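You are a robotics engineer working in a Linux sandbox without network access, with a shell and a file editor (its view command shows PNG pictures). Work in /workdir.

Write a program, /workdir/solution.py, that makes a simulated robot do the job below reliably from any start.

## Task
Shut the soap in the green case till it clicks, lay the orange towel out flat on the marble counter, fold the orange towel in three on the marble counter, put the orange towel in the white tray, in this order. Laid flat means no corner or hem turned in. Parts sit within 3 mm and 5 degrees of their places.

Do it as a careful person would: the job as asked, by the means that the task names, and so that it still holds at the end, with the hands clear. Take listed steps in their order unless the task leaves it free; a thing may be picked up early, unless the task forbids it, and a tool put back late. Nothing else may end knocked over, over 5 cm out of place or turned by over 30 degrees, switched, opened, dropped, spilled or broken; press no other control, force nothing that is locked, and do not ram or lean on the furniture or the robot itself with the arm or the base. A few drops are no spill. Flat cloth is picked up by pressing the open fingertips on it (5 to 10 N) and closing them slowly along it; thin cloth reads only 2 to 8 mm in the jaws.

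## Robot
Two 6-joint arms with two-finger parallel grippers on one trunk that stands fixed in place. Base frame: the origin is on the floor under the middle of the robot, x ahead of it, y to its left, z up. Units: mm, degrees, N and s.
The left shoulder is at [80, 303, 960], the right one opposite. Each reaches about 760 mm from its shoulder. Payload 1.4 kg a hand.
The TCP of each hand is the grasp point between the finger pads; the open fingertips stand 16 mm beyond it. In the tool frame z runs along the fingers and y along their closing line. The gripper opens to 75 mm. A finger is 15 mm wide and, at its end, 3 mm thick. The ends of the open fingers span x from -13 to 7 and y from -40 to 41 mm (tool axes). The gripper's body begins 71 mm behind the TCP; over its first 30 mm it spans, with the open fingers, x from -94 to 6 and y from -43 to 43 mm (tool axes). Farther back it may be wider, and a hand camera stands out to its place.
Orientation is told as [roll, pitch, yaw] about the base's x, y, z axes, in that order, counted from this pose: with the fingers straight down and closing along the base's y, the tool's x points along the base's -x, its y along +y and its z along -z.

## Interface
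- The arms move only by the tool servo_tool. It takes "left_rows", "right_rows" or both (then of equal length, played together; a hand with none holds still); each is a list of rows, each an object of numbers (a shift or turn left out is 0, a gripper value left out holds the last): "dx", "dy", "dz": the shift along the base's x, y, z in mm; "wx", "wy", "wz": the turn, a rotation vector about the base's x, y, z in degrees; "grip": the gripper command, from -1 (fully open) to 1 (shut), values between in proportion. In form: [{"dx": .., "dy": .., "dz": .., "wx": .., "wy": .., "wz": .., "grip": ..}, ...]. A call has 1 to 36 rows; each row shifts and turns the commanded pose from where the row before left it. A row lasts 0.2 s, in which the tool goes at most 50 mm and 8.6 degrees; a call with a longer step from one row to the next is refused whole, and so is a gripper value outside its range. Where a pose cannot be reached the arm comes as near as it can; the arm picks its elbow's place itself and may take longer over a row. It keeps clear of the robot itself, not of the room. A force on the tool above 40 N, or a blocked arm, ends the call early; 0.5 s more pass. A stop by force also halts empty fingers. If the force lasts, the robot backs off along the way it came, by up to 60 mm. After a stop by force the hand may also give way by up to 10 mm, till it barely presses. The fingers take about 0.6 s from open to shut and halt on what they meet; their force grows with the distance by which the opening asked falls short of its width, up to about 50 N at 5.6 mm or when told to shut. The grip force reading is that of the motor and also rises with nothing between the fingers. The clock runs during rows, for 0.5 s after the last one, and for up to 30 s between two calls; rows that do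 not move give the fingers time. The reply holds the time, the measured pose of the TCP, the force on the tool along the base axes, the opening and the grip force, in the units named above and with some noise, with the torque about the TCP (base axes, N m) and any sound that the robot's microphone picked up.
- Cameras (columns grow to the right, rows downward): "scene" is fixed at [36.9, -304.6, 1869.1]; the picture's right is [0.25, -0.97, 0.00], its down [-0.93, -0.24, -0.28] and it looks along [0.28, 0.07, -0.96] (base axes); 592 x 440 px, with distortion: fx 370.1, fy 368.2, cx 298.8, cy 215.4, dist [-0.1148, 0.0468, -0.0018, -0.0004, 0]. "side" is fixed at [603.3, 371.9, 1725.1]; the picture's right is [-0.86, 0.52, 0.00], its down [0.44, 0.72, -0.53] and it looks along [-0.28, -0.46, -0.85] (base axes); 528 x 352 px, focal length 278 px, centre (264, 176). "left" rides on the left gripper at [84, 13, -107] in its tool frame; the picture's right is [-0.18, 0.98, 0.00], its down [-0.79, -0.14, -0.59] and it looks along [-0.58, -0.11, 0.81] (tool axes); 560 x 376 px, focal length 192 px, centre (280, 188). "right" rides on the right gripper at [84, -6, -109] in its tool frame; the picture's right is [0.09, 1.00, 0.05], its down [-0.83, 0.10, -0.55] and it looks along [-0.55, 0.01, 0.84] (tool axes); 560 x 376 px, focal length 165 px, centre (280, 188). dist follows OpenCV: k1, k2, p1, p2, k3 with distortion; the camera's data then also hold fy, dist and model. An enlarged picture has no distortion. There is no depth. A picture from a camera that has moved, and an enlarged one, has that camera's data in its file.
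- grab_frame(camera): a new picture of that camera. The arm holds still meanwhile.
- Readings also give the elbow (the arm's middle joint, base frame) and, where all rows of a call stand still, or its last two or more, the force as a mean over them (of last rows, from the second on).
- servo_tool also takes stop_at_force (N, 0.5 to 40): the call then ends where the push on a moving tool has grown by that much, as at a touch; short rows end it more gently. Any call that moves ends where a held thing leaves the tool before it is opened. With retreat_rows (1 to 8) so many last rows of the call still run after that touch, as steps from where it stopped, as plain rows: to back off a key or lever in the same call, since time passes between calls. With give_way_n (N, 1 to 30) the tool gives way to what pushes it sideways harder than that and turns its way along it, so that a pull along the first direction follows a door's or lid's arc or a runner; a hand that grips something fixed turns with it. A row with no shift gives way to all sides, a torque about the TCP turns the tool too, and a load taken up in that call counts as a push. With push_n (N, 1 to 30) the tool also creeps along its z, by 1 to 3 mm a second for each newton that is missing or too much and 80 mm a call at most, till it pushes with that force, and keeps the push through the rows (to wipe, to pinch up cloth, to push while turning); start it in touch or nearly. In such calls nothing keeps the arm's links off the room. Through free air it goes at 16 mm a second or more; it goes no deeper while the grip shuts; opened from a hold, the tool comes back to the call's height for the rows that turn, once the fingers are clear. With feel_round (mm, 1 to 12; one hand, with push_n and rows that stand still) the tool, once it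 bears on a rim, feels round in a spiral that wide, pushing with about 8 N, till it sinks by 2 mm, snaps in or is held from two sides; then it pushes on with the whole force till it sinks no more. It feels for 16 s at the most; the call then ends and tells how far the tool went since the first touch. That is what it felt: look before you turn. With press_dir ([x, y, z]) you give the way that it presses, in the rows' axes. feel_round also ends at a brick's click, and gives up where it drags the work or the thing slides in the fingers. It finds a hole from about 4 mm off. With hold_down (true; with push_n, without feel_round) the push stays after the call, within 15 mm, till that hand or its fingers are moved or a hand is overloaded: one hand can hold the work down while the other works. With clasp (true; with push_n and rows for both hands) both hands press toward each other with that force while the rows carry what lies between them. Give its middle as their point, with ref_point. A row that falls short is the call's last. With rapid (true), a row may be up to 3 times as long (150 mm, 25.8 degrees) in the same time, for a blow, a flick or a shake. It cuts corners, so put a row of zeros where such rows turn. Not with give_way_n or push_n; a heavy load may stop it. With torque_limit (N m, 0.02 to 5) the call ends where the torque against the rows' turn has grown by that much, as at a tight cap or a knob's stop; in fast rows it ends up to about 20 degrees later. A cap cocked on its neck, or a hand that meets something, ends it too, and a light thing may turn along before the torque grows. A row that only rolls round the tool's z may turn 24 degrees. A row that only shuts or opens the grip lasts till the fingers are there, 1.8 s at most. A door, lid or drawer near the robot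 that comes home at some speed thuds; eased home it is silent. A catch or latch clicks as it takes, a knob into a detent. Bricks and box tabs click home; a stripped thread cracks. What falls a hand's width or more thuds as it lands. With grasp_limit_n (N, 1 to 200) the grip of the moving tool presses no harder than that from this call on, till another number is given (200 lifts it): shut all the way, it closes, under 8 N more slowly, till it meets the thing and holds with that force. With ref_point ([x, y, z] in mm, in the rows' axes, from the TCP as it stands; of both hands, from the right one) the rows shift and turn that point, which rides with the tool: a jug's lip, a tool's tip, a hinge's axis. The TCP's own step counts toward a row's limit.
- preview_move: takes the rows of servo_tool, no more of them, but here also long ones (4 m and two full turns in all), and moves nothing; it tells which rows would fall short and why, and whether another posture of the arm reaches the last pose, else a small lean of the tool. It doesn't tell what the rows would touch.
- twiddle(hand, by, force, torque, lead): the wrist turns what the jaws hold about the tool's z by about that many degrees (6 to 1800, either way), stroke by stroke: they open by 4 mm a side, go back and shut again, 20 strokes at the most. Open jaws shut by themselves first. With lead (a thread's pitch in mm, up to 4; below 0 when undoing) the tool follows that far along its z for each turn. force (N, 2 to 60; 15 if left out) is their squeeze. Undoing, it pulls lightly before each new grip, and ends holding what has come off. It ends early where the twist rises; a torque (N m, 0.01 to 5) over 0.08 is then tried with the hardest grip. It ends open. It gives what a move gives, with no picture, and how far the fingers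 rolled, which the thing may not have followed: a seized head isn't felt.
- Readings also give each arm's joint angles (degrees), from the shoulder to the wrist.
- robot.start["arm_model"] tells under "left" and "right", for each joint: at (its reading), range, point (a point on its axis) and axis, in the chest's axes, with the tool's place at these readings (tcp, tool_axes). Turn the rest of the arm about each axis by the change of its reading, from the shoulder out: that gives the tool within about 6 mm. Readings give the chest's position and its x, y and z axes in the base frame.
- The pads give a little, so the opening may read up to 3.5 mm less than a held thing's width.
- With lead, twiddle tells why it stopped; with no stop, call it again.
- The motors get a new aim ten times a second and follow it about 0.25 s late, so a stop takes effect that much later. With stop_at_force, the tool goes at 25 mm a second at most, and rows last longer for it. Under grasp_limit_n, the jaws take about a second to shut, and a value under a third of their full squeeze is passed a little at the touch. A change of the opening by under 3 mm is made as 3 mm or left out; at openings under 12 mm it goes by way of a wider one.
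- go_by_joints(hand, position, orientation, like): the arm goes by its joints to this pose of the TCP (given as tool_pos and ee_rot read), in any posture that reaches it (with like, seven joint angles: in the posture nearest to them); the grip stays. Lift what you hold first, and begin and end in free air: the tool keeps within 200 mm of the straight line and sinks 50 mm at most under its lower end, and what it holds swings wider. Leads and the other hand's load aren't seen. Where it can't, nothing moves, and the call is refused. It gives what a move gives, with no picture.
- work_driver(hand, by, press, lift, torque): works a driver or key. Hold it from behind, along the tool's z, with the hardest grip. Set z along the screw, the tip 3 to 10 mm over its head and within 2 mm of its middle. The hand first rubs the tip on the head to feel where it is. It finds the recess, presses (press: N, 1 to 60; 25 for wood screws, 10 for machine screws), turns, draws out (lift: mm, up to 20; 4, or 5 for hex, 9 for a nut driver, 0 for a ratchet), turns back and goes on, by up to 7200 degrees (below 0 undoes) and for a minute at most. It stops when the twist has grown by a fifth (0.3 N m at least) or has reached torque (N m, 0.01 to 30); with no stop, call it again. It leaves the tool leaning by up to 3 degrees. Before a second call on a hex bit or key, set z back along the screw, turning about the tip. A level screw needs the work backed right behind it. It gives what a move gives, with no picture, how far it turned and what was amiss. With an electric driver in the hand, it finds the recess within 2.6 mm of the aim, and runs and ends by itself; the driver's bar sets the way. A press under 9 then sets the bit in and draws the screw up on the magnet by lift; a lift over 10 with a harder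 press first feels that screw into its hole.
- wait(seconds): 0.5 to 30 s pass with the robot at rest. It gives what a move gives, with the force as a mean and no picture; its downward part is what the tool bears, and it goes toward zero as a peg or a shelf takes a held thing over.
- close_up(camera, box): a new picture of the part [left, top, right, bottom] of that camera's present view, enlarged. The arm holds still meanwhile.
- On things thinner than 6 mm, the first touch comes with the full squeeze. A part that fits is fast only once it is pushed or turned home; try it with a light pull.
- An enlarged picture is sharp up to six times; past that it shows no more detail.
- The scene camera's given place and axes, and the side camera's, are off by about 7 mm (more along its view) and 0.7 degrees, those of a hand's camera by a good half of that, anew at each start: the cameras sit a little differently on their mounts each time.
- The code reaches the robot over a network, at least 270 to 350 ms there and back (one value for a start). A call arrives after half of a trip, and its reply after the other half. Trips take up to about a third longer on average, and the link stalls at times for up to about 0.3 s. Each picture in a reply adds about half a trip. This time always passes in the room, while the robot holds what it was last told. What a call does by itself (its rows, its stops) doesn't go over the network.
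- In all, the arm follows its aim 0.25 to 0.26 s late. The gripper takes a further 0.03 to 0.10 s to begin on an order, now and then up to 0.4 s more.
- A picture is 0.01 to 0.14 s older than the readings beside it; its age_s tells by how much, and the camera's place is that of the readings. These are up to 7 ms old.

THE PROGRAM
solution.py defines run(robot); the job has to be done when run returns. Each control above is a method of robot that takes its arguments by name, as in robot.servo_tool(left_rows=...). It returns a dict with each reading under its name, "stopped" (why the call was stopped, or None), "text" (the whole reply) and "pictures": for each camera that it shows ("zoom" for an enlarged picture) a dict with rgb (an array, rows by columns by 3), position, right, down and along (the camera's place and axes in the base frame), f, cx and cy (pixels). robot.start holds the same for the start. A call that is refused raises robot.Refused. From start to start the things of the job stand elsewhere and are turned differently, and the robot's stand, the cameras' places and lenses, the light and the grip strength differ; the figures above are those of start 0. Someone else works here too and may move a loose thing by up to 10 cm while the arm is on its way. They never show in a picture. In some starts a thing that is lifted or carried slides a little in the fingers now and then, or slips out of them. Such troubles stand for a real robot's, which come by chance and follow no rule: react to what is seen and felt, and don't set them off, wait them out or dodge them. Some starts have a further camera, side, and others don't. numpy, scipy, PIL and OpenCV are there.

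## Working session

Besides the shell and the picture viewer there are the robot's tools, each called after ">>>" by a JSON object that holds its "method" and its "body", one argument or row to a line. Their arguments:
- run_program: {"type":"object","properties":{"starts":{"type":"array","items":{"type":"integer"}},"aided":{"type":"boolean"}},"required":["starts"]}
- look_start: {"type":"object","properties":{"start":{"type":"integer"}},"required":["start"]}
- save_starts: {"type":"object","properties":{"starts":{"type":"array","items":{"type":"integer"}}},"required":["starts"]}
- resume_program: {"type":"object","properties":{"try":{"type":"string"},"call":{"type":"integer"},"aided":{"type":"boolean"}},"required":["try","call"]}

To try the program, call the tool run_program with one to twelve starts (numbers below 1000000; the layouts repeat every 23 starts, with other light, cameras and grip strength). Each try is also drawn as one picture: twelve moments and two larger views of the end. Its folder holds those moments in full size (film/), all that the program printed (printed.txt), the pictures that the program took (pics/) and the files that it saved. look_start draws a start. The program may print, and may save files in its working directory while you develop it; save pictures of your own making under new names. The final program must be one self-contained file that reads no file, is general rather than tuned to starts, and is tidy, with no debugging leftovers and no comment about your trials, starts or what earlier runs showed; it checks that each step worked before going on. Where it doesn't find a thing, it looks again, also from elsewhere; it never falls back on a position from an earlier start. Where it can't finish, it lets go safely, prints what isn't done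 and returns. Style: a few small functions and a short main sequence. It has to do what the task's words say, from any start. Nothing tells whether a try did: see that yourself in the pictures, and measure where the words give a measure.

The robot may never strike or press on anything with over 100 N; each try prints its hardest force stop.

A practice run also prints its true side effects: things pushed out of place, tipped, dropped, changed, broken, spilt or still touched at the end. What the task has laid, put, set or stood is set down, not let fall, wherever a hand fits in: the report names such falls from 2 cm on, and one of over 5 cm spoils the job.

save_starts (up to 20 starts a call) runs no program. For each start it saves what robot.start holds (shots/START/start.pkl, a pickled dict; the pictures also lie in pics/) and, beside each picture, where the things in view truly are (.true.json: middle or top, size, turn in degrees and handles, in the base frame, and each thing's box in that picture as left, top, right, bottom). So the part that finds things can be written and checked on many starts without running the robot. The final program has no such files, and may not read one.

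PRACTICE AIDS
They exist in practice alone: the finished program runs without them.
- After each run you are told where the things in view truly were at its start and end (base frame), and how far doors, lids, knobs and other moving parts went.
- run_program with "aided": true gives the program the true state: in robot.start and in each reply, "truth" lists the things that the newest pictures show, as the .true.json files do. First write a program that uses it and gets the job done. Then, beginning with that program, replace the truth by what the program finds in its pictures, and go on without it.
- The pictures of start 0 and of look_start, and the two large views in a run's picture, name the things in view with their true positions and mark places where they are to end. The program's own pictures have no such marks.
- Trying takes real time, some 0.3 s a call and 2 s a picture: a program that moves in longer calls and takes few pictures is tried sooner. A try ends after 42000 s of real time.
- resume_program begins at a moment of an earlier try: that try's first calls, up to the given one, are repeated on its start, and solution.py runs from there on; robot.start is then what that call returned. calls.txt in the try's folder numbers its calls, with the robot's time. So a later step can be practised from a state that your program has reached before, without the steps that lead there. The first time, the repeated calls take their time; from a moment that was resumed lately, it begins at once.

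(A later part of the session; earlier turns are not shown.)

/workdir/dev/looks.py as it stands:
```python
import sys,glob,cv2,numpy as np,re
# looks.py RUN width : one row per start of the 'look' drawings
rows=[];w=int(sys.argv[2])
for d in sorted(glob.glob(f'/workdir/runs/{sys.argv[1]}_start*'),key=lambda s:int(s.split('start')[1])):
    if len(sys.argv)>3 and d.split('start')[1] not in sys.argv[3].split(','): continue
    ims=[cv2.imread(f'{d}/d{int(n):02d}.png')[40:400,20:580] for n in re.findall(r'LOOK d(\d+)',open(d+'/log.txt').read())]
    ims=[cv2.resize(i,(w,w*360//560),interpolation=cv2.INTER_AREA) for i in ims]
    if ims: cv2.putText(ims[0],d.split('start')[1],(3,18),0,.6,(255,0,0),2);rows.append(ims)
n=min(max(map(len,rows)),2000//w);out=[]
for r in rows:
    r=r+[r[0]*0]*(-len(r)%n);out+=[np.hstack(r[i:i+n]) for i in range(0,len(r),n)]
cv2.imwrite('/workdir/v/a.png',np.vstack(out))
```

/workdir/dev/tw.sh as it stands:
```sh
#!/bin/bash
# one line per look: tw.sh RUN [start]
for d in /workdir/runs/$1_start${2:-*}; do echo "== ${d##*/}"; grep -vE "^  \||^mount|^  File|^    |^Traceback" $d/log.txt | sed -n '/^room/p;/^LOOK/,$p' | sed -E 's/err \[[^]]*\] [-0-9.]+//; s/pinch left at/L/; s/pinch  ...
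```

>>> {"method": "run_program", "body": {
  "starts": [115,116,117,120,121,123,124,126],
  "aided": true
}}

```text
start 115: the program ran to its end; ended at 4429 s after 2191 calls; force stops 3, the hardest at 44 N; side effects: none; picture: runs/059_start115/film.png
truly, at the start (base frame, mm): green soap case middle [474.0, -38.0, 782.0], turned 76.0 degrees; small soap cake middle [371.0, -26.0, 783.0], turned 22.0 degrees; soap case lid middle [587.0, -108.0, 780.0], turned 137.0 degrees; orange towel middle [462.0, -630.0, 785.0], its own corners [[427.0, -539.0, 769.0], [540.0, -635.0, 769.0], [623.0, -632.0, 774.0], [351.0, -697.0, 771.0]], 33% lying open; marble counter top [494.0, -35.0, 766.0], turned -94.0 degrees; white tray top [528.0, 137.0, 770.0], turned -4.0 degrees; white tray middle [528.0, 137.0, 779.0], turned -4.0 degrees; tablet counting tray middle [612.0, -416.0, 771.0], turned -94.0 degrees; medicine cup middle [600.0, -575.0, 787.0], turned -4.0 degrees; blue face flannel middle [697.0, 339.0, 772.0], its own corners [[661.0, 253.0, 769.0], [661.0, 255.0, 775.0], [661.0, 422.0, 775.0], [658.0, 422.0, 769.0]], 56% lying open
truly, at the end (base frame, mm): green soap case middle [476.0, -52.0, 782.0], turned 79.0 degrees; small soap cake middle [477.0, -52.0, 788.0], turned 77.0 degrees; soap case lid middle [476.0, -52.0, 795.0], turned 79.0 degrees; orange towel middle [505.0, 125.0, 786.0], its own corners [[606.0, 194.0, 789.0], [610.0, 80.0, 786.0], [463.0, 75.0, 773.0], [445.0, 177.0, 773.0]], 27% lying open; marble counter top [494.0, -35.0, 766.0], turned -94.0 degrees; white tray top [528.0, 137.0, 770.0], turned -4.0 degrees
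truly, parts that move: top hearing drawer slides from 0 (shut) to 380 (open) mm: 0 at the start, 0 to 0 on the way, 0 at the end; crusher lever turns from 0 (shut) to 80 (open) degrees: 80 at the start, 80 to 80 on the way, 80 at the end; sunday lid turns from 0 (shut) to 115 (open) degrees: -0 at the start, -0 to -0 on the way, -0 at the end; monday lid turns from 0 (shut) to 115 (open) degrees: -0 at the start, -0 to -0 on the way, -0 at the end; tuesday lid turns from 0 (shut) to 115 (open) degrees: -0 at the start, -0 to -0 on the way, -0 at the end; wednesday lid turns from 0 (shut) to 115 (open) degrees: -0 at the start, -0 to -0 on the way, -0 at the end; top tablet drawer slides from 0 (shut) to 380 (open) mm: 0 at the start, 0 to 0 on the way, 0 at the end; water thermometer power button slides from 0 (shut) to 3 (open) mm: -0 at the start, -0 to -0 on the way, -0 at the end
[0.34, 0.55, 0.6, 0.4, 0.61, 0.38, 0.34, 0.41, 0.34, 0.36, 0.43, 0.72, 0.79, 0.88, 0.52, 0.62, 0.48, 0.84, 0.85, 1.01, 0.79, 0.72, 0.43, 0.37, 0.35, 0.32, 0.3, 0.3, 0.57, 0.6, 0.66, 0.58, 0.39, 0.56, 0.4, 0.51, 0.51, 0.64, 0.4, 0.41, 0.69, 0.63, 0.38, 0.36, 0.5, 0.46, 0.5, 0.99, 0.98, 1.0, 1.01, 0.82, 0.7, 0.43, 0.37, 0.33, 0.32, 0.32, 0.31, 0.29, 0.29, 0.18, 0.19, 0.35, 0.33, 0.38, 0.5, 0.52, 0.58, 0.48, 0.59, 0.48, 1.02, 0.91, 1.0, 0.95, 0.95, 0.95, 0.95, 1.01, 0.78, 0.71, 0.43, 0.37, 0.36, 0.31, 0.29] click 320s Failed('the towel does not stay folded')

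start 116: the program ran to its end; ended at 1514 s after 773 calls; force stops 0; side effects: none; picture: runs/059_start116/film.png
truly, at the start (base frame, mm): green soap case middle [585.0, 225.0, 783.0], turned 7.0 degrees; small soap cake middle [494.0, 190.0, 785.0], turned 83.0 degrees; soap case lid middle [705.0, 193.0, 783.0], turned -123.0 degrees; orange towel middle [681.0, -326.0, 786.0], its own corners [[629.0, -249.0, 771.0], [761.0, -312.0, 771.0], [845.0, -297.0, 775.0], [595.0, -415.0, 774.0]], 33% lying open; marble counter top [592.0, 267.0, 768.0], turned -84.0 degrees; white tray top [604.0, 431.0, 772.0], turned 5.0 degrees; white tray middle [604.0, 431.0, 780.0], turned 5.0 degrees
truly, at the end (base frame, mm): green soap case middle [531.0, 259.0, 783.0], turned -96.0 degrees; small soap cake middle [528.0, 260.0, 789.0], turned 86.0 degrees; soap case lid middle [531.0, 259.0, 796.0], turned -96.0 degrees; orange towel middle [609.0, 422.0, 784.0], its own corners [[482.0, 469.0, 775.0], [524.0, 357.0, 779.0], [737.0, 414.0, 784.0], [716.0, 491.0, 802.0]], 34% lying open; marble counter top [592.0, 267.0, 768.0], turned -84.0 degrees; white tray top [604.0, 431.0, 772.0], turned 5.0 degrees
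truly, parts that move: top hearing drawer slides from 0 (shut) to 380 (open) mm: 0 at the start, 0 to 0 on the way, 0 at the end; crusher lever turns from 0 (shut) to 80 (open) degrees: 80 at the start, 80 to 80 on the way, 80 at the end; sunday lid turns from 0 (shut) to 115 (open) degrees: -0 at the start, -0 to -0 on the way, -0 at the end; monday lid turns from 0 (shut) to 115 (open) degrees: -0 at the start, -0 to -0 on the way, -0 at the end; tuesday lid turns from 0 (shut) to 115 (open) degrees: -0 at the start, -0 to -0 on the way, -0 at the end; wednesday lid turns from 0 (shut) to 115 (open) degrees: -0 at the start, -0 to -0 on the way, -0 at the end; friday lid turns from 0 (shut) to 115 (open) degrees: -0 at the start, -0 to -0 on the way, -0 at the end; thursday lid turns from 0 (shut) to 115 (open) degrees: -0 at the start, -0 to -0 on the way, -0 at the end
[0.33, 0.24, 0.34, 0.37, 0.47, 0.63, 0.98, 0.87, 0.85, 0.87, 0.88, 0.87, 0.37, 0.73, 0.94, 0.99, 0.99, 0.77, 0.72, 0.45, 0.38, 0.36] click 546s done 1509s

start 117: the program ran to its end; ended at 700 s after 390 calls; force stops 0; side effects: none; picture: runs/059_start117/film.png
truly, at the start (base frame, mm): green soap case middle [414.0, 127.0, 788.0], turned -20.0 degrees; small soap cake middle [335.0, 134.0, 790.0], turned -12.0 degrees; soap case lid middle [503.0, 113.0, 789.0], turned -7.0 degrees; orange towel middle [457.0, -404.0, 791.0], its own corners [[417.0, -313.0, 776.0], [537.0, -400.0, 775.0], [619.0, -412.0, 780.0], [336.0, -489.0, 776.0]], 36% lying open; marble counter top [422.0, 164.0, 773.0], turned -87.0 degrees; white tray top [423.0, 351.0, 777.0], turned 3.0 degrees; white tray middle [423.0, 351.0, 785.0], turned 3.0 degrees; tablet counting tray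 middle [589.0, -208.0, 778.0], turned -80.0 degrees; medicine cup middle [599.0, -357.0, 793.0], turned 3.0 degrees; blue face flannel middle [573.0, 562.0, 778.0], its own corners [[548.0, 472.0, 776.0], [549.0, 473.0, 781.0], [526.0, 639.0, 781.0], [522.0, 639.0, 776.0]], 56% lying open; soap board middle [432.0, 116.0, 776.0], turned -11.0 degrees; comb middle [629.0, 379.0, 775.0], turned -89.0 degrees; medicine cup middle [669.0, -353.0, 793.0], turned 3.0 degrees; wednesday lid middle [708.0, -191.0, 796.0], turned to -0.0 degrees (shut 0.0, open 115.0); thursday lid middle [710.0, -219.0, 796.0], turned to -0.0 degrees (shut 0.0, open 115.0); tuesday lid middle [707.0, -163.0, 796.0], turned to -0.0 degrees (shut 0.0, open 115.0)
truly, at the end (base frame, mm): green soap case middle [418.0, 142.0, 788.0], turned -21.0 degrees; small soap cake middle [417.0, 141.0, 794.0], turned -21.0 degrees; soap case lid middle [418.0, 142.0, 801.0], turned -21.0 degrees; orange towel middle [422.0, 346.0, 790.0], its own corners [[556.0, 336.0, 804.0], [522.0, 412.0, 805.0], [289.0, 365.0, 797.0], [329.0, 426.0, 780.0]], 33% lying open; marble counter top [422.0, 164.0, 773.0], turned -87.0 degrees; white tray top [423.0, 351.0, 777.0], turned 3.0 degrees; white tray middle [423.0, 351.0, 785.0], turned 3.0 degrees; grey face flannel middle [458.0, -620.0, 778.0], its own corners [[563.0, -653.0, 776.0], [562.0, -652.0, 781.0], [365.0, -673.0, 781.0], [365.0, -677.0, 776.0]], 55% lying open
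truly, parts that move: wednesday lid turns from 0 (shut) to 115 (open) degrees: -0 at the start, -0 to -0 on the way, -0 at the end; thursday lid turns from 0 (shut) to 115 (open) degrees: -0 at the start, -0 to -0 on the way, -0 at the end; tuesday lid turns from 0 (shut) to 115 (open) degrees: -0 at the start, -0 to -0 on the way, -0 at the end; top hearing drawer slides from 0 (shut) to 380 (open) mm: 0 at the start, 0 to 0 on the way, 0 at the end; crusher lever turns from 0 (shut) to 80 (open) degrees: 80 at the start, 80 to 80 on the way, 80 at the end; sunday lid turns from 0 (shut) to 115 (open) degrees: -0 at the start, -0 to -0 on the way, -0 at the end; monday lid turns from 0 (shut) to 115 (open) degrees: -0 at the start, -0 to -0 on the way, -0 at the end; top tablet drawer slides from 0 (shut) to 380 (open) mm: 0 at the start, 0 to 0 on the way, 0 at the end
[0.36, 0.4, 0.6, 0.88, 0.94, 1.01, 1.02, 1.02, 0.77, 0.7, 0.43, 0.37, 0.34, 0.34] click 194s done 695s

start 120: the program ran to its end; ended at 882 s after 465 calls; force stops 0; side effects: none; picture: runs/059_start120/film.png
truly, at the start (base frame, mm): green soap case middle [463.0, 137.0, 789.0], turned 6.0 degrees; small soap cake middle [373.0, 161.0, 791.0], turned -124.0 degrees; soap case lid middle [558.0, 140.0, 790.0], turned -164.0 degrees; orange towel middle [446.0, -393.0, 792.0], its own corners [[384.0, -315.0, 777.0], [524.0, -375.0, 777.0], [597.0, -343.0, 782.0], [364.0, -482.0, 779.0]], 33% lying open; marble counter top [483.0, 144.0, 774.0], turned -92.0 degrees; white tray top [509.0, 324.0, 778.0], turned -4.0 degrees; white tray middle [509.0, 324.0, 786.0], turned -4.0 degrees; tablet counting tray middle [615.0, -232.0, 779.0], turned -92.0 degrees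; medicine cup middle [608.0, -392.0, 794.0], turned -2.0 degrees; soap board middle [478.0, 122.0, 777.0], turned -5.0 degrees; medicine cup middle [678.0, -395.0, 794.0], turned -2.0 degrees
truly, at the end (base frame, mm): green soap case middle [465.0, 127.0, 789.0], turned 5.0 degrees; small soap cake middle [464.0, 127.0, 795.0], turned -173.0 degrees; soap case lid middle [465.0, 127.0, 802.0], turned -175.0 degrees; orange towel middle [523.0, 324.0, 791.0], its own corners [[437.0, 273.0, 789.0], [414.0, 385.0, 785.0], [631.0, 387.0, 804.0], [643.0, 287.0, 791.0]], 32% lying open; marble counter top [483.0, 144.0, 774.0], turned -92.0 degrees; white tray top [509.0, 324.0, 778.0], turned -4.0 degrees; grey face flannel middle [442.0, -640.0, 779.0], its own corners [[544.0, -683.0, 777.0], [543.0, -682.0, 783.0], [345.0, -684.0, 783.0], [345.0, -688.0, 777.0]], 55% lying open
truly, parts that move: top hearing drawer slides from 0 (shut) to 380 (open) mm: 0 at the start, 0 to 0 on the way, 0 at the end; crusher lever turns from 0 (shut) to 80 (open) degrees: 80 at the start, 80 to 80 on the way, 80 at the end; sunday lid turns from 0 (shut) to 115 (open) degrees: -0 at the start, -0 to -0 on the way, -0 at the end; monday lid turns from 0 (shut) to 115 (open) degrees: -0 at the start, -0 to -0 on the way, -0 at the end; tuesday lid turns from 0 (shut) to 115 (open) degrees: -0 at the start, -0 to -0 on the way, -0 at the end; wednesday lid turns from 0 (shut) to 115 (open) degrees: -0 at the start, -0 to -0 on the way, -0 at the end; thursday lid turns from 0 (shut) to 115 (open) degrees: -0 at the start, -0 to -0 on the way, -0 at the end; friday lid turns from 0 (shut) to 115 (open) degrees: -0 at the start, -0 to -0 on the way, -0 at the end
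[0.35, 0.43, 0.43, 0.67, 0.68, 0.52, 0.46, 0.64, 0.72, 1.04, 1.06, 0.81, 0.73, 0.44, 0.38, 0.34] click 200s done 878s

start 121: the program ran to its end; ended at 1926 s after 1013 calls; force stops 0; side effects: none; picture: runs/059_start121/film.png
truly, at the start (base frame, mm): green soap case middle [360.0, 200.0, 772.0], turned 171.0 degrees; small soap cake middle [288.0, 190.0, 774.0], turned -1.0 degrees; soap case lid middle [481.0, 269.0, 774.0], turned -53.0 degrees; orange towel middle [370.0, -327.0, 776.0], its own corners [[341.0, -234.0, 761.0], [449.0, -335.0, 760.0], [526.0, -365.0, 763.0], [236.0, -387.0, 763.0]], 35% lying open; marble counter top [376.0, 266.0, 758.0], turned -87.0 degrees; white tray top [380.0, 441.0, 762.0], turned 5.0 degrees; white tray middle [380.0, 441.0, 770.0], turned 5.0 degrees; tablet middle [511.0, -150.0, 764.0], turned -12.0 degrees; tablet middle [520.0, -106.0, 764.0], turned -12.0 degrees; tablet counting tray middle [540.0, -111.0, 763.0], turned -102.0 degrees; tablet middle [550.0, -159.0, 764.0], turned -12.0 degrees; tablet middle [559.0, -115.0, 764.0], turned -12.0 degrees; soap board middle [393.0, 263.0, 761.0], turned 6.0 degrees; tablet middle [568.0, -71.0, 764.0], turned -12.0 degrees; medicine cup middle [511.0, -307.0, 778.0], turned 6.0 degrees; blue face flannel middle [531.0, 663.0, 763.0], its own corners [[505.0, 573.0, 761.0], [506.0, 575.0, 766.0], [484.0, 741.0, 766.0], [481.0, 740.0, 761.0]], 56% lying open
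truly, at the end (base frame, mm): green soap case middle [364.0, 272.0, 773.0], turned 172.0 degrees; small soap cake middle [362.0, 272.0, 779.0], turned 174.0 degrees; soap case lid middle [364.0, 272.0, 786.0], turned -8.0 degrees; orange towel middle [379.0, 429.0, 774.0], its own corners [[503.0, 385.0, 773.0], [480.0, 488.0, 793.0], [250.0, 475.0, 766.0], [291.0, 394.0, 764.0]], 33% lying open; marble counter top [376.0, 266.0, 758.0], turned -87.0 degrees; white tray top [380.0, 441.0, 762.0], turned 5.0 degrees; white tray middle [380.0, 441.0, 770.0], turned 5.0 degrees; grey face flannel middle [402.0, -518.0, 763.0], its own corners [[507.0, -552.0, 761.0], [506.0, -551.0, 766.0], [310.0, -570.0, 766.0], [309.0, -573.0, 761.0]], 55% lying open
truly, parts that move: top hearing drawer slides from 0 (shut) to 380 (open) mm: 67.2 at the start, 67.2 to 67.2 on the way, 67.2 at the end; saturday lid turns from 0 (shut) to 115 (open) degrees: -0 at the start, -0 to -0 on the way, -0 at the end; crusher lever turns from 0 (shut) to 80 (open) degrees: 80 at the start, 80 to 80 on the way, 80 at the end; top tablet drawer slides from 0 (shut) to 380 (open) mm: 0 at the start, 0 to 0 on the way, 0 at the end; water thermometer power button slides from 0 (shut) to 3 (open) mm: -0 at the start, -0 to -0 on the way, -0 at the end; sunday lid turns from 0 (shut) to 115 (open) degrees: -0 at the start, -0 to -0 on the way, -0 at the end; monday lid turns from 0 (shut) to 115 (open) degrees: -0 at the start, -0 to -0 on the way, -0 at the end; thursday lid turns from 0 (shut) to 115 (open) degrees: -0 at the start, -0 to -0 on the way, -0 at the end
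[0.35, 0.48, 0.55, 0.86, 1.01, 0.76, 0.76, 0.61, 0.78, 0.89, 0.9, 0.98, 1.0, 0.79, 0.79, 0.79, 0.46, 0.6, 0.51, 0.55, 0.41, 0.48, 0.59, 0.59, 0.46, 0.38, 0.37, 0.45, 0.45, 0.37, 0.57, 1.0, 0.76, 0.7, 0.44, 0.37, 0.35, 0.34] click 261s done 1922s

start 123: the program ran to its end; ended at 625 s after 331 calls; force stops 0; side effects: none; picture: runs/059_start123/film.png
truly, at the start (base frame, mm): green soap case middle [470.0, 203.0, 780.0], turned 16.0 degrees; small soap cake middle [368.0, 134.0, 782.0], turned -70.0 degrees; soap case lid middle [556.0, 167.0, 781.0], turned 14.0 degrees; orange towel middle [509.0, -360.0, 784.0], its own corners [[462.0, -275.0, 768.0], [588.0, -353.0, 767.0], [668.0, -367.0, 772.0], [392.0, -440.0, 769.0]], 33% lying open; marble counter top [472.0, 219.0, 765.0], turned -83.0 degrees; white tray top [465.0, 385.0, 769.0], turned 8.0 degrees; white tray middle [465.0, 385.0, 777.0], turned 8.0 degrees; tablet counting tray middle [659.0, -135.0, 770.0], turned -60.0 degrees; soap board middle [467.0, 200.0, 768.0], turned 12.0 degrees; blue face flannel middle [599.0, 626.0, 770.0], its own corners [[579.0, 534.0, 768.0], [580.0, 536.0, 774.0], [547.0, 700.0, 774.0], [544.0, 699.0, 768.0]], 56% lying open
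truly, at the end (base frame, mm): green soap case middle [471.0, 191.0, 780.0], turned 15.0 degrees; small soap cake middle [471.0, 191.0, 786.0], turned -165.0 degrees; soap case lid middle [471.0, 191.0, 793.0], turned 15.0 degrees; orange towel middle [465.0, 382.0, 779.0], its own corners [[599.0, 348.0, 781.0], [569.0, 454.0, 791.0], [336.0, 420.0, 790.0], [357.0, 315.0, 778.0]], 36% lying open; marble counter top [472.0, 219.0, 765.0], turned -83.0 degrees; white tray top [465.0, 385.0, 769.0], turned 8.0 degrees
truly, parts that move: top hearing drawer slides from 0 (shut) to 380 (open) mm: 0 at the start, 0 to 0 on the way, 0 at the end; crusher lever turns from 0 (shut) to 80 (open) degrees: 80 at the start, 80 to 80 on the way, 80 at the end; sunday lid turns from 0 (shut) to 115 (open) degrees: -0 at the start, -0 to -0 on the way, -0 at the end; monday lid turns from 0 (shut) to 115 (open) degrees: -0 at the start, -0 to -0 on the way, -0 at the end; tuesday lid turns from 0 (shut) to 115 (open) degrees: -0 at the start, -0 to -0 on the way, -0 at the end; wednesday lid turns from 0 (shut) to 115 (open) degrees: -0 at the start, -0 to -0 on the way, -0 at the end; thursday lid turns from 0 (shut) to 115 (open) degrees: -0 at the start, -0 to -0 on the way, -0 at the end; friday lid turns from 0 (shut) to 115 (open) degrees: -0 at the start, -0 to -0 on the way, -0 at the end
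[0.35, 0.51, 0.99, 1.03, 1.03, 0.78, 0.7, 0.43, 0.36, 0.38] click 301s done 621s

start 124: the program ran to its end; ended at 785 s after 433 calls; force stops 0; side effects: none; picture: runs/059_start124/film.png
truly, at the start (base frame, mm): green soap case middle [417.0, 56.0, 775.0], turned -83.0 degrees; small soap cake middle [336.0, 72.0, 777.0], turned 16.0 degrees; soap case lid middle [496.0, 115.0, 776.0], turned -173.0 degrees; orange towel middle [466.0, -431.0, 780.0], its own corners [[406.0, -355.0, 763.0], [543.0, -411.0, 763.0], [583.0, -390.0, 797.0], [385.0, -519.0, 766.0]], 31% lying open; marble counter top [424.0, 113.0, 760.0], turned -85.0 degrees; white tray top [427.0, 284.0, 764.0], turned 5.0 degrees; white tray middle [427.0, 284.0, 773.0], turned 5.0 degrees; tablet middle [590.0, -197.0, 767.0], turned 10.0 degrees; tablet middle [599.0, -242.0, 767.0], turned 10.0 degrees; tablet middle [607.0, -286.0, 767.0], turned 10.0 degrees; tablet counting tray middle [618.0, -238.0, 765.0], turned -80.0 degrees; blue face flannel middle [559.0, 517.0, 766.0], its own corners [[538.0, 426.0, 763.0], [538.0, 428.0, 769.0], [509.0, 593.0, 769.0], [506.0, 592.0, 763.0]], 56% lying open; tablet middle [630.0, -190.0, 767.0], turned 10.0 degrees; tablet middle [638.0, -234.0, 767.0], turned 10.0 degrees; tablet middle [646.0, -279.0, 767.0], turned 10.0 degrees; medicine cup middle [620.0, -400.0, 780.0], turned 5.0 degrees
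truly, at the end (base frame, mm): green soap case middle [424.0, 109.0, 775.0], turned -83.0 degrees; small soap cake middle [423.0, 108.0, 782.0], turned 97.0 degrees; soap case lid middle [424.0, 109.0, 788.0], turned -83.0 degrees; orange towel middle [408.0, 277.0, 773.0], its own corners [[306.0, 206.0, 773.0], [282.0, 314.0, 790.0], [523.0, 343.0, 794.0], [543.0, 271.0, 774.0]], 38% lying open; marble counter top [424.0, 113.0, 760.0], turned -85.0 degrees; white tray top [427.0, 284.0, 764.0], turned 5.0 degrees; folded glasses middle [329.0, 868.0, 781.0], turned -45.0 degrees
truly, parts that move: top hearing drawer slides from 0 (shut) to 380 (open) mm: 0 at the start, 0 to 0 on the way, 0 at the end; crusher lever turns from 0 (shut) to 80 (open) degrees: 80 at the start, 80 to 80 on the way, 80 at the end; top tablet drawer slides from 0 (shut) to 380 (open) mm: 0 at the start, 0 to 0 on the way, 0 at the end; water thermometer power button slides from 0 (shut) to 3 (open) mm: -0 at the start, -0 to -0 on the way, -0 at the end; sunday lid turns from 0 (shut) to 115 (open) degrees: -0 at the start, -0 to -0 on the way, -0 at the end; monday lid turns from 0 (shut) to 115 (open) degrees: -0 at the start, -0 to -0 on the way, -0 at the end; saturday lid turns from 0 (shut) to 115 (open) degrees: -0 at the start, -0 to -0 on the way, -0 at the end; tuesday lid turns from 0 (shut) to 115 (open) degrees: -0 at the start, -0 to -0 on the way, -0 at the end
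[0.33, 0.38, 0.5, 0.42, 0.62, 0.93, 0.99, 1.02, 1.03, 0.82, 0.73, 0.46, 0.39, 0.39] click 235s done 780s

start 126: the program ran to its end; ended at 1592 s after 717 calls; force stops 0; side effects: none; picture: runs/059_start126/film.png
truly, at the start (base frame, mm): green soap case middle [370.0, 134.0, 774.0], turned -100.0 degrees; small soap cake middle [291.0, 73.0, 776.0], turned -21.0 degrees; soap case lid middle [484.0, 92.0, 775.0], turned 112.0 degrees; orange towel middle [355.0, -433.0, 777.0], its own corners [[333.0, -338.0, 762.0], [433.0, -447.0, 761.0], [507.0, -483.0, 766.0], [218.0, -488.0, 764.0]], 35% lying open; marble counter top [395.0, 137.0, 759.0], turned -93.0 degrees; white tray top [432.0, 288.0, 763.0], turned -1.0 degrees; white tray middle [432.0, 288.0, 771.0], turned -1.0 degrees; tablet counting tray middle [518.0, -245.0, 764.0], turned -148.0 degrees; medicine cup middle [518.0, -399.0, 779.0], turned -3.0 degrees; blue face flannel middle [586.0, 519.0, 764.0], its own corners [[552.0, 431.0, 762.0], [553.0, 433.0, 767.0], [547.0, 600.0, 767.0], [543.0, 600.0, 762.0]], 56% lying open; medicine cup middle [588.0, -402.0, 779.0], turned -3.0 degrees; comb middle [611.0, 328.0, 761.0], turned -95.0 degrees; soap board middle [382.0, 84.0, 762.0], turned -7.0 degrees; sunday lid middle [663.0, -208.0, 782.0], turned to -0.0 degrees (shut 0.0, open 115.0); monday lid middle [668.0, -236.0, 782.0], turned to -0.0 degrees (shut 0.0, open 115.0); tuesday lid middle [673.0, -263.0, 782.0], turned to -0.0 degrees (shut 0.0, open 115.0)
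truly, at the end (base frame, mm): green soap case middle [368.0, 82.0, 774.0], turned -100.0 degrees; small soap cake middle [368.0, 81.0, 780.0], turned -100.0 degrees; soap case lid middle [368.0, 82.0, 787.0], turned 80.0 degrees; orange towel middle [353.0, -201.0, 763.0], its own corners [[439.0, -28.0, 762.0], [456.0, -400.0, 763.0], [218.0, -380.0, 762.0], [280.0, 10.0, 762.0]], 85% lying open; marble counter top [395.0, 137.0, 759.0], turned -93.0 degrees; white tray top [432.0, 288.0, 763.0], turned -1.0 degrees; medicine cup middle [518.0, -399.0, 779.0], turned -3.0 degrees; soap board middle [382.0, 84.0, 762.0], turned -7.0 degrees; tablet middle [491.0, -286.0, 765.0], turned -58.0 degrees; tablet middle [470.0, -252.0, 765.0], turned -58.0 degrees; medicine cup middle [588.0, -402.0, 779.0], turned -3.0 degrees; tablet crusher middle [607.0, -35.0, 792.0], turned -22.0 degrees; tablet middle [529.0, -262.0, 765.0], turned -58.0 degrees; tablet counting tray middle [518.0, -245.0, 764.0], turned -148.0 degrees; tablet middle [508.0, -228.0, 765.0], turned -58.0 degrees; tablet middle [546.0, -204.0, 765.0], turned -58.0 degrees
truly, parts that move: sunday lid turns from 0 (shut) to 115 (open) degrees: -0 at the start, -0 to -0 on the way, -0 at the end; monday lid turns from 0 (shut) to 115 (open) degrees: -0 at the start, -0 to -0 on the way, -0 at the end; tuesday lid turns from 0 (shut) to 115 (open) degrees: -0 at the start, -0 to -0 on the way, -0 at the end; top hearing drawer slides from 0 (shut) to 380 (open) mm: 40.3 at the start, 40.3 to 40.3 on the way, 40.3 at the end; crusher lever turns from 0 (shut) to 80 (open) degrees: 80 at the start, 80 to 80 on the way, 80 at the end; wednesday lid turns from 0 (shut) to 115 (open) degrees: -0 at the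 start, -0 to -0 on the way, -0 at the end; top tablet drawer slides from 0 (shut) to 380 (open) mm: 0 at the start, 0 to 0 on the way, 0 at the end; water thermometer power button slides from 0 (shut) to 3 (open) mm: -0 at the start, -0 to -0 on the way, -0 at the end
[0.35, 0.36, 0.59, 0.79, 0.91, 0.86, 0.88, 0.87, 0.87, 0.9, 0.89, 0.91, 0.88, 0.87, 0.86, 0.87, 0.87, 0.86, 0.86, 0.89, 0.88, 0.91, 0.87, 0.86] click 210s Failed('the towel does not lie flat')
```

```bash
cd /workdir; python dev/looks.py 059 240 126; W=170 dev/tw.sh 059 126
```

```text
== 059_start126
room 27 -203 232 robot [-227.3 -14.9 -765 ] 
d19 216s 0.35 221x156 g27 r0.50 0.35 R [43 -488] y17 l0 c3 36 w 3.1 (right hand): the held thing left the tool 
d20 252s 0.36 222x159 g28 r0.47 0.36 R [40 -494] y25 l0 c3 35 w 4 
d21 297s 0.59 152x375 g34 r0.20 0.56 pair [341 11] L [108 -23] y-69 l0 c3 33 w 5.6 ns R [20 -322] y-15 l0 c2 33 w 4.3 
d22 357s 0.79 201x366 g25 r0.27 0.75 pair [403 66] pair [385 0] pair [372 3] L [146 -42] y53 l0 c0 27 w 7.4 R [149 -360] y-61 l0 c1 32 w 5 
d23 428s 0.91 220x393 g8 r0.09 0.87 pair [391 1] L [202 -36] y38 l0 c0 28 w 7.8 R [207 -380] y-43 l0 c1 32 w 4.7 
d24 497s 0.86 212x384 g13 r0.13 0.83 pair [393 1] pair [382 2] ns L [74 -25] y-63 l0 c3 34 w 5.3 ns stopped: ["right hand out of reach approached as far as the arm can: r
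d25 546s 0.88 214x391 g6 r0.08 0.83 pair [390 2] L [205 -29] y-142 l0 c0 28 w 7.8 R [209 -377] y-42 l0 c1 33 w 2.8 
d26 617s 0.87 215x386 g14 r0.09 0.83 pair [392 2] pair [374 3] ns L [66 -26] y-54 l0 c3 33 w 5.3 ns stopped: ["right hand out of reach approached as far as the arm can: r
d27 665s 0.87 215x387 g14 r0.09 0.83 pair [386 2] L [203 -40] y37 l0 c0 18 w 8.1 R [207 -381] y-43 l0 c1 32 w 4.7 
d28 729s 0.90 218x388 g9 r0.10 0.86 pair [394 1] pair [384 2] ns L [69 -22] y-63 l0 c3 34 w 5.3 ns stopped: ["right hand out of reach approached as far as the arm can: ro
d29 777s 0.89 219x387 g11 r0.08 0.84 pair [388 1] L [203 -40] y47 l0 c0 16 w 7.8 R [214 -379] y-52 l0 c1 34 w 5.9 
d30 846s 0.91 218x396 g7 r0.09 0.87 pair [390 1] L [203 -42] y47 l0 c0 11 w 7.8 R [209 -386] y-43 l0 c1 32 w 4.7 
d31 909s 0.88 211x395 g9 r0.09 0.84 pair [384 2] L [207 -40] y48 l0 c0 14 w 7.8 R [206 -383] y-43 l0 c1 33 w 4.3 
d32 972s 0.87 209x391 g8 r0.09 0.83 pair [392 1] pair [379 2] ns L [72 -25] y-53 l0 c3 34 w 5 ns stopped: ["right hand out of reach approached as far as the arm can: row 
d33 1025s 0.86 211x388 g8 r0.08 0.82 pair [385 1] L [204 -42] y47 l0 c0 9 w 7.1 R [207 -380] y-43 l0 c1 32 w 4.3 
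d34 1087s 0.87 209x393 g8 r0.09 0.83 pair [390 1] pair [384 2] ns L [78 -21] y-62 l0 c3 34 w 4.7 ns stopped: ["right hand out of reach approached as far as the arm can: r
d35 1135s 0.87 211x390 g9 r0.08 0.82 pair [385 1] L [210 -41] y48 l0 c0 19 w 7.1 R [204 -381] y-43 l0 c1 33 w 3.7 
d36 1190s 0.86 209x390 g11 r0.10 0.82 pair [394 1] pair [386 2] ns L [75 -19] y-62 l0 c3 34 w 5.3 ns stopped: ["right hand out of reach approached as far as the arm can: 
d37 1237s 0.86 211x389 g7 r0.08 0.82 pair [390 1] L [204 -33] y48 l0 c0 14 w 7.8 R [205 -380] y-43 l0 c1 32 w 2.8 
d38 1295s 0.89 214x390 g9 r0.10 0.84 pair [389 1] pair [394 1] ns L [74 -24] y-63 l0 c3 34 w 5.3 ns stopped: ["right hand out of reach approached as far as the arm can: r
d39 1341s 0.88 216x388 g11 r0.08 0.83 pair [392 1] L [202 -40] y37 l0 c0 14 w 7.8 R [212 -384] y-53 l0 c1 33 w 5 
d40 1405s 0.91 217x396 g8 r0.09 0.87 pair [391 1] L [211 -44] y48 l5 c0 17 w 7.1 R [205 -391] y-44 l0 c1 32 w 5.6 
d41 1468s 0.87 208x392 g8 r0.09 0.82 pair [393 1] pair [378 2] ns L [68 -18] y-53 l0 c3 34 w 5.3 ns stopped: ["right hand out of reach approached as far as the arm can: r
d42 1521s 0.86 210x390 g5 r0.09 0.82 pair [388 2] L [201 -28] y-142 l0 c0 27 w 6.5 R [213 -374] y-41 l0 c1 32 w 4.7 a_arm.Failed: the towel does not lie flat 
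```

View /workdir/v/a.png

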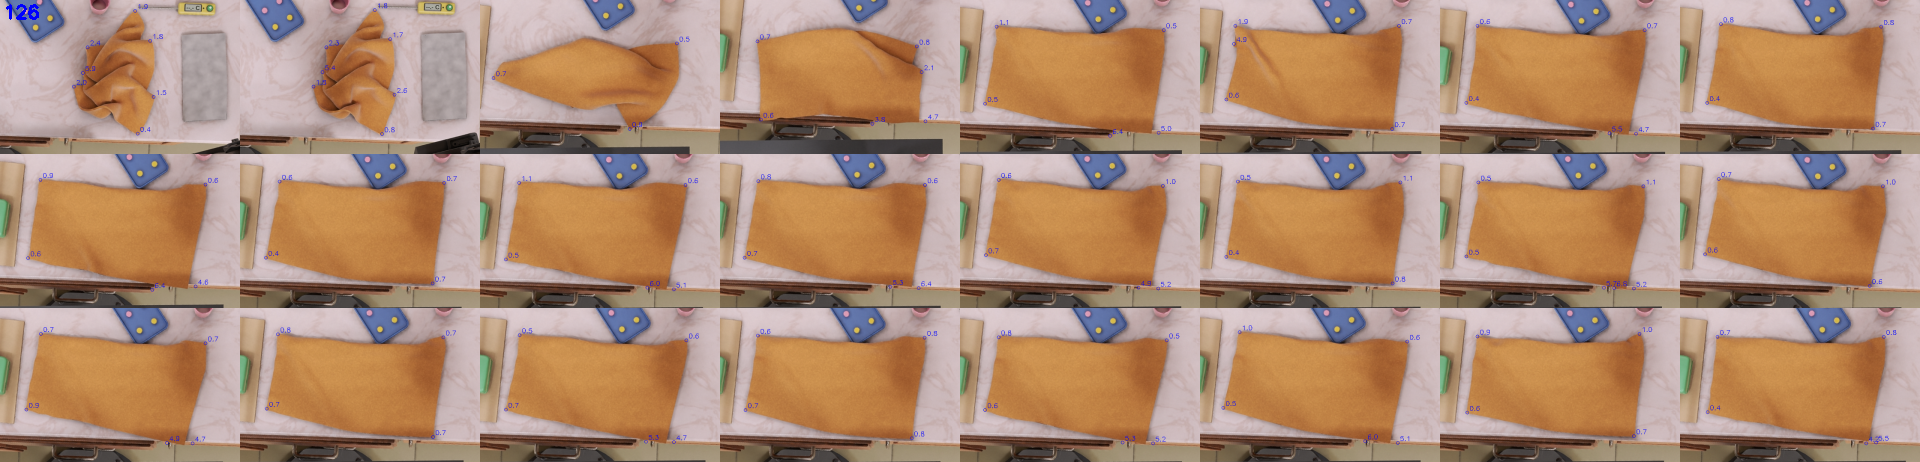

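```bash
cd /workdir; cat > dev/t63.py <<'E'
import re,glob,sys,numpy as np
for f in sorted(glob.glob('/workdir/runs/%s*/short.txt'%sys.argv[1])):
    seen=set()
    for blk in open(f).read().split('time_s')[1:]:
        m=re.search(r'(left|right) hand out of reach.*?\((row.*)\)',blk)
        if not m or 'short by 0.0 mm' in m[2]: continue
        g=lambda k:re.search(m[1]+'_'+k+r': (\[.*?\])',blk)[1]
        key=tuple(np.round(np.array(eval(g('tool_pos')))/25))
        if key in seen: continue
        seen.add(key);print(f[14:26],m[1],g('tool_pos'),g('ee_rot'),g('joint angles'),m[2][:110])
E
python dev/t63.py 05; grep -h "stopped: stop" runs/059*/log.txt | cut -c1-100 | sed -E 's/row [0-9]+//' | grep -o "stopped: .*" | sort | uniq -c; python dev/looks.py 059 166 115; W=175 dev/tw.sh 059 115 | sed -n 22,31p;  N=200 W=175 dev/tw.sh 059 115 | sed -n '55,66p;84,90p'
```

```text
053_start27/ right [511.8, -549.7, 1236.2] [-43.7, -50.6, 28.2] [-27.8, 33.7, 0.0, 17.2, 66.5, 85.7, -31.9] row 1: the arm can't take that pose from this posture; short by 26.0 mm and 5.0 degrees
053_start27/ right [521.9, -549.9, 1217.3] [48.5, 10.9, -127.1] [-34.9, 36.3, 0.0, 17.6, 76.9, 84.5, 99.6] row 18: the arm can't take that pose from this posture; short by 11.0 mm and 3.0 degrees
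053_start27/ right [391.9, -624.8, 961.3] [-3.2, -2.9, 43.7] [-39.9, 45.2, 0.0, 45.4, 85.8, 87.4, -83.5] row 24: joint 4 at its end (1 is at the shoulder); short by 9.0 mm and 3.0 degrees
053_start7/s left [393.9, 27.5, 1057.8] [12.0, -11.4, -88.4] [43.5, 34.6, 0.0, 40.9, 88.1, 90.6, -43.8] row 1: joint 4 at its end (1 is at the shoulder); short by 4.0 mm and 2.0 degrees
053_start7/s right [527.5, -180.8, 819.9] [54.0, -30.0, 26.3] [-0.7, 80.2, 0.0, 24.9, 86.6, 31.3, -49.2] row 3: joint 4 at its end (1 is at the shoulder); short by 10.0 mm and 0.0 degrees
053_start7/s right [515.1, -114.6, 835.6] [-12.5, -24.3, -43.5] [26.5, 71.1, 0.0, 25.9, 87.3, 116.8, 73.7] row 3: joint 4 at its end (1 is at the shoulder); short by 14.0 mm and 1.0 degrees
054_start3/s right [303.7, -339.2, 774.6] [0.3, -13.8, -4.7] [-9.3, 12.6, 0.0, 143.4, 10.2, 88.6, -4.4] row 2: the arm would meet the robot's body; short by 5.0 mm and 0.0 degrees
059_start115 right [539.0, -523.7, 1000.5] [14.5, 5.7, -130.6] [-30.7, 50.2, 0.0, 30.5, 84.0, 87.0, 101.1] row 1: joint 4 at its end (1 is at the shoulder); short by 7.0 mm and 2.0 degrees
059_start115 right [543.8, -361.6, 806.3] [34.5, -33.9, 27.7] [-18.4, 75.8, 0.0, 29.5, 82.1, 43.6, -60.0] row 2: the arm can't take that pose from this posture; short by 16.0 mm and 3.0 degrees
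059_start115 right [551.2, -377.4, 818.6] [24.0, -35.5, 39.8] [-18.2, 74.9, 0.0, 26.0, 84.0, 48.3, -67.7] row 3: joint 4 at its end (1 is at the shoulder); short by 10.0 mm and 1.0 degrees
059_start121 right [233.0, -35.4, 816.2] [51.2, -3.2, -1.6] [32.9, 17.5, 0.0, 152.1, -26.5, 51.5, 46.3] row 19: the arm would meet the robot's body; short by 10.0 mm and 2.0 degrees
059_start126 right [238.2, -361.7, 819.1] [3.1, -1.1, -116.6] [-31.8, -8.6, 0.0, 152.0, 33.4, 90.8, 84.7] row 1: the arm would meet the robot's body; short by 6.0 mm and 0.0 degrees
059_start126 right [239.6, -365.1, 818.1] [2.4, -1.6, -117.1] [-31.9, -7.1, 0.0, 151.0, 33.6, 91.4, 85.2] row 1: the arm would meet the robot's body; short by 3.0 mm and 0.0 degrees
059_start126 right [242.7, -363.7, 812.5] [1.1, -1.9, -116.9] [-30.7, -4.3, 0.0, 150.1, 33.0, 91.8, 86.1] row 2: the arm would meet the robot's body; short by 16.0 mm and 0.0 degrees
059_start126 right [245.4, -357.8, 812.2] [2.7, -1.9, -115.3] [-28.9, -5.6, 0.0, 151.5, 31.4, 91.7, 86.4] row 2: the arm would meet the robot's body; short by 15.0 mm and 0.0 degrees
      1 stopped: stopped in 
      3 stopped: stopped in  
      1 stopped: stopped in  (left hand): the held thing left the tool; the comm
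      2 stopped: stopped in  (left hand): the held thing left the tool; the commanded p []
      2 stopped: stopped in  (right hand): the held thing left the tool; the commanded  []
      1 stopped: stopped in  (right hand): the held thing left the tool; the commanded []
      1 stopped: stopped in r
      1 stopped: stopped in row
      3 stopped: stopped in row 
d55 1490s 1.01 241x391 g6 r0.04 0.98 ns R [30 -141] y-10 l0 c2 19 w 5.9 
d56 1518s 0.79 237x306 g30 r0.55 0.76 R [143 -188] y22 l0 c1 18 w 6.2 
d57 1547s 0.72 246x274 g6 r0.33 0.69 ns R [17 -497] y-2 l0 c3 29 w 6.6 
d58 1576s 0.43 240x169 g21 r0.34 0.42 R [127 -421] y-42 l0 c0 32 w 3.9 
d59 1602s 0.37 258x135 g8 r0.13 0.37 tray [181.4 146.6 25 ] -4.5 0.036 ns R [66 -306] y82 l30 c3 67 w 12.1 tray [181.4 144.1 25 ] -4.5 0.022 
d60 1644s 0.35 239x134 g15 r0.11 0.33 ns L [128 164] y91 l0 c3 84 w 16 tray [181.4 144.1 25 ] -4.5 0.023 
d61 1680s 0.32 218x136 g18 r0.54 0.29 ns L [126 143] y88 l0 c2 69 w 17.9 tray [181.4 144.1 25 ] -4.5 0.022 
d62 1721s 0.30 198x139 g12 r0.49 0.27 
d63 1721s 0.30 198x139 g12 r0.49 0.27 ns R [86 178] y2 l40 c3 15 w 10.9 
d64 1780s 0.57 143x383 g26 r0.25 0.56 pair [380 1] L [97 -150] y-61 l30 c3 11 w 5.5 R [41 -485] y-142 l0 c2 80 w 8.6 
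d88 3040s 0.70 250x262 g7 r0.32 0.68 ns R [19 -497] y-1 l0 c2 28 w 5.9 
d89 3070s 0.43 239x173 g36 r0.28 0.43 R [122 -441] y-40 l0 c1 33 w 4.3 
d90 3097s 0.37 257x135 g6 r0.13 0.37 tray [181.4 146.6 25 ] -4.5 0.036 R [68 -323] y87 l30 c2 72 w 10.9 tray [181.4 144.1 25 ] -4.5 0.022 
d91 3139s 0.33 230x132 g19 r0.11 0.31 ns L [149 160] y79 l0 c3 55 w 17.2 tray [181.4 144.1 25 ] -4.5 0.024 
d92 3176s 0.32 225x131 g21 r0.26 0.29 ns L [111 142] y82 l0 c3 71 w 18.3 tray [181.4 144.1 25 ] -4.5 0.022 
d93 3212s 0.32 224x133 g24 r0.16 0.3 ns L [115 142] y87 l0 c3 63 w 18.3 tray [181.4 144.1 25 ] -4.5 0.023 
d94 3250s 0.31 213x136 g19 r0.22 0.29 ns L [126 140] y88 l0 c3 63 w 14.8 tray [181.4 144.1 25 ] -4.5 0.023 
d95 3292s 0.29 196x139 g12 r0.16 0.28 
d96 3292s 0.29 196x139 g12 r0.16 0.28 ns R [104 192] y21 l40 c2 1 w 8.2 
d97 3346s 0.18 100x161 g23 r0.43 0.16 R [35 -264] y59 l0 c3 7 w 16.4 
d98 3389s 0.19 132x135 g28 r0.39 0.18 R [139 -265] y95 l0 c2 43 w 11.7 
d99 3431s 0.35 136x242 g33 r0.13 0.35 R [43 -309] y100 l0 c0 35 w 6.6 
d117 4251s 0.71 246x269 g7 r0.36 0.68 ns R [21 -497] y0 l0 c3 29 w 3.9 
d118 4282s 0.43 246x166 g26 r0.37 0.42 R [128 -423] y-40 l0 c0 33 w 5.5 
d119 4309s 0.37 257x133 g8 r0.17 0.36 tray [181.4 146.6 25 ] -4.5 0.037 R [66 -311] y87 l30 c3 64 w 12.1 tray [181.4 144.1 25 ] -4.5 0.022 
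d120 4351s 0.36 239x139 g7 r0.08 0.33 ns L [143 163] y93 l0 c3 87 w 9.8 tray [181.4 146.6 25 ] -4.5 0.022 
d121 4387s 0.31 220x131 g23 r0.38 0.3 ns L [131 153] y82 l0 c2 69 w 18.7 tray [181.4 144.1 25 ] -4.5 0.023 
d122 4424s 0.29 198x136 g18 r0.12 0.27 a_arm.Failed: the towel does not stay folded 
```

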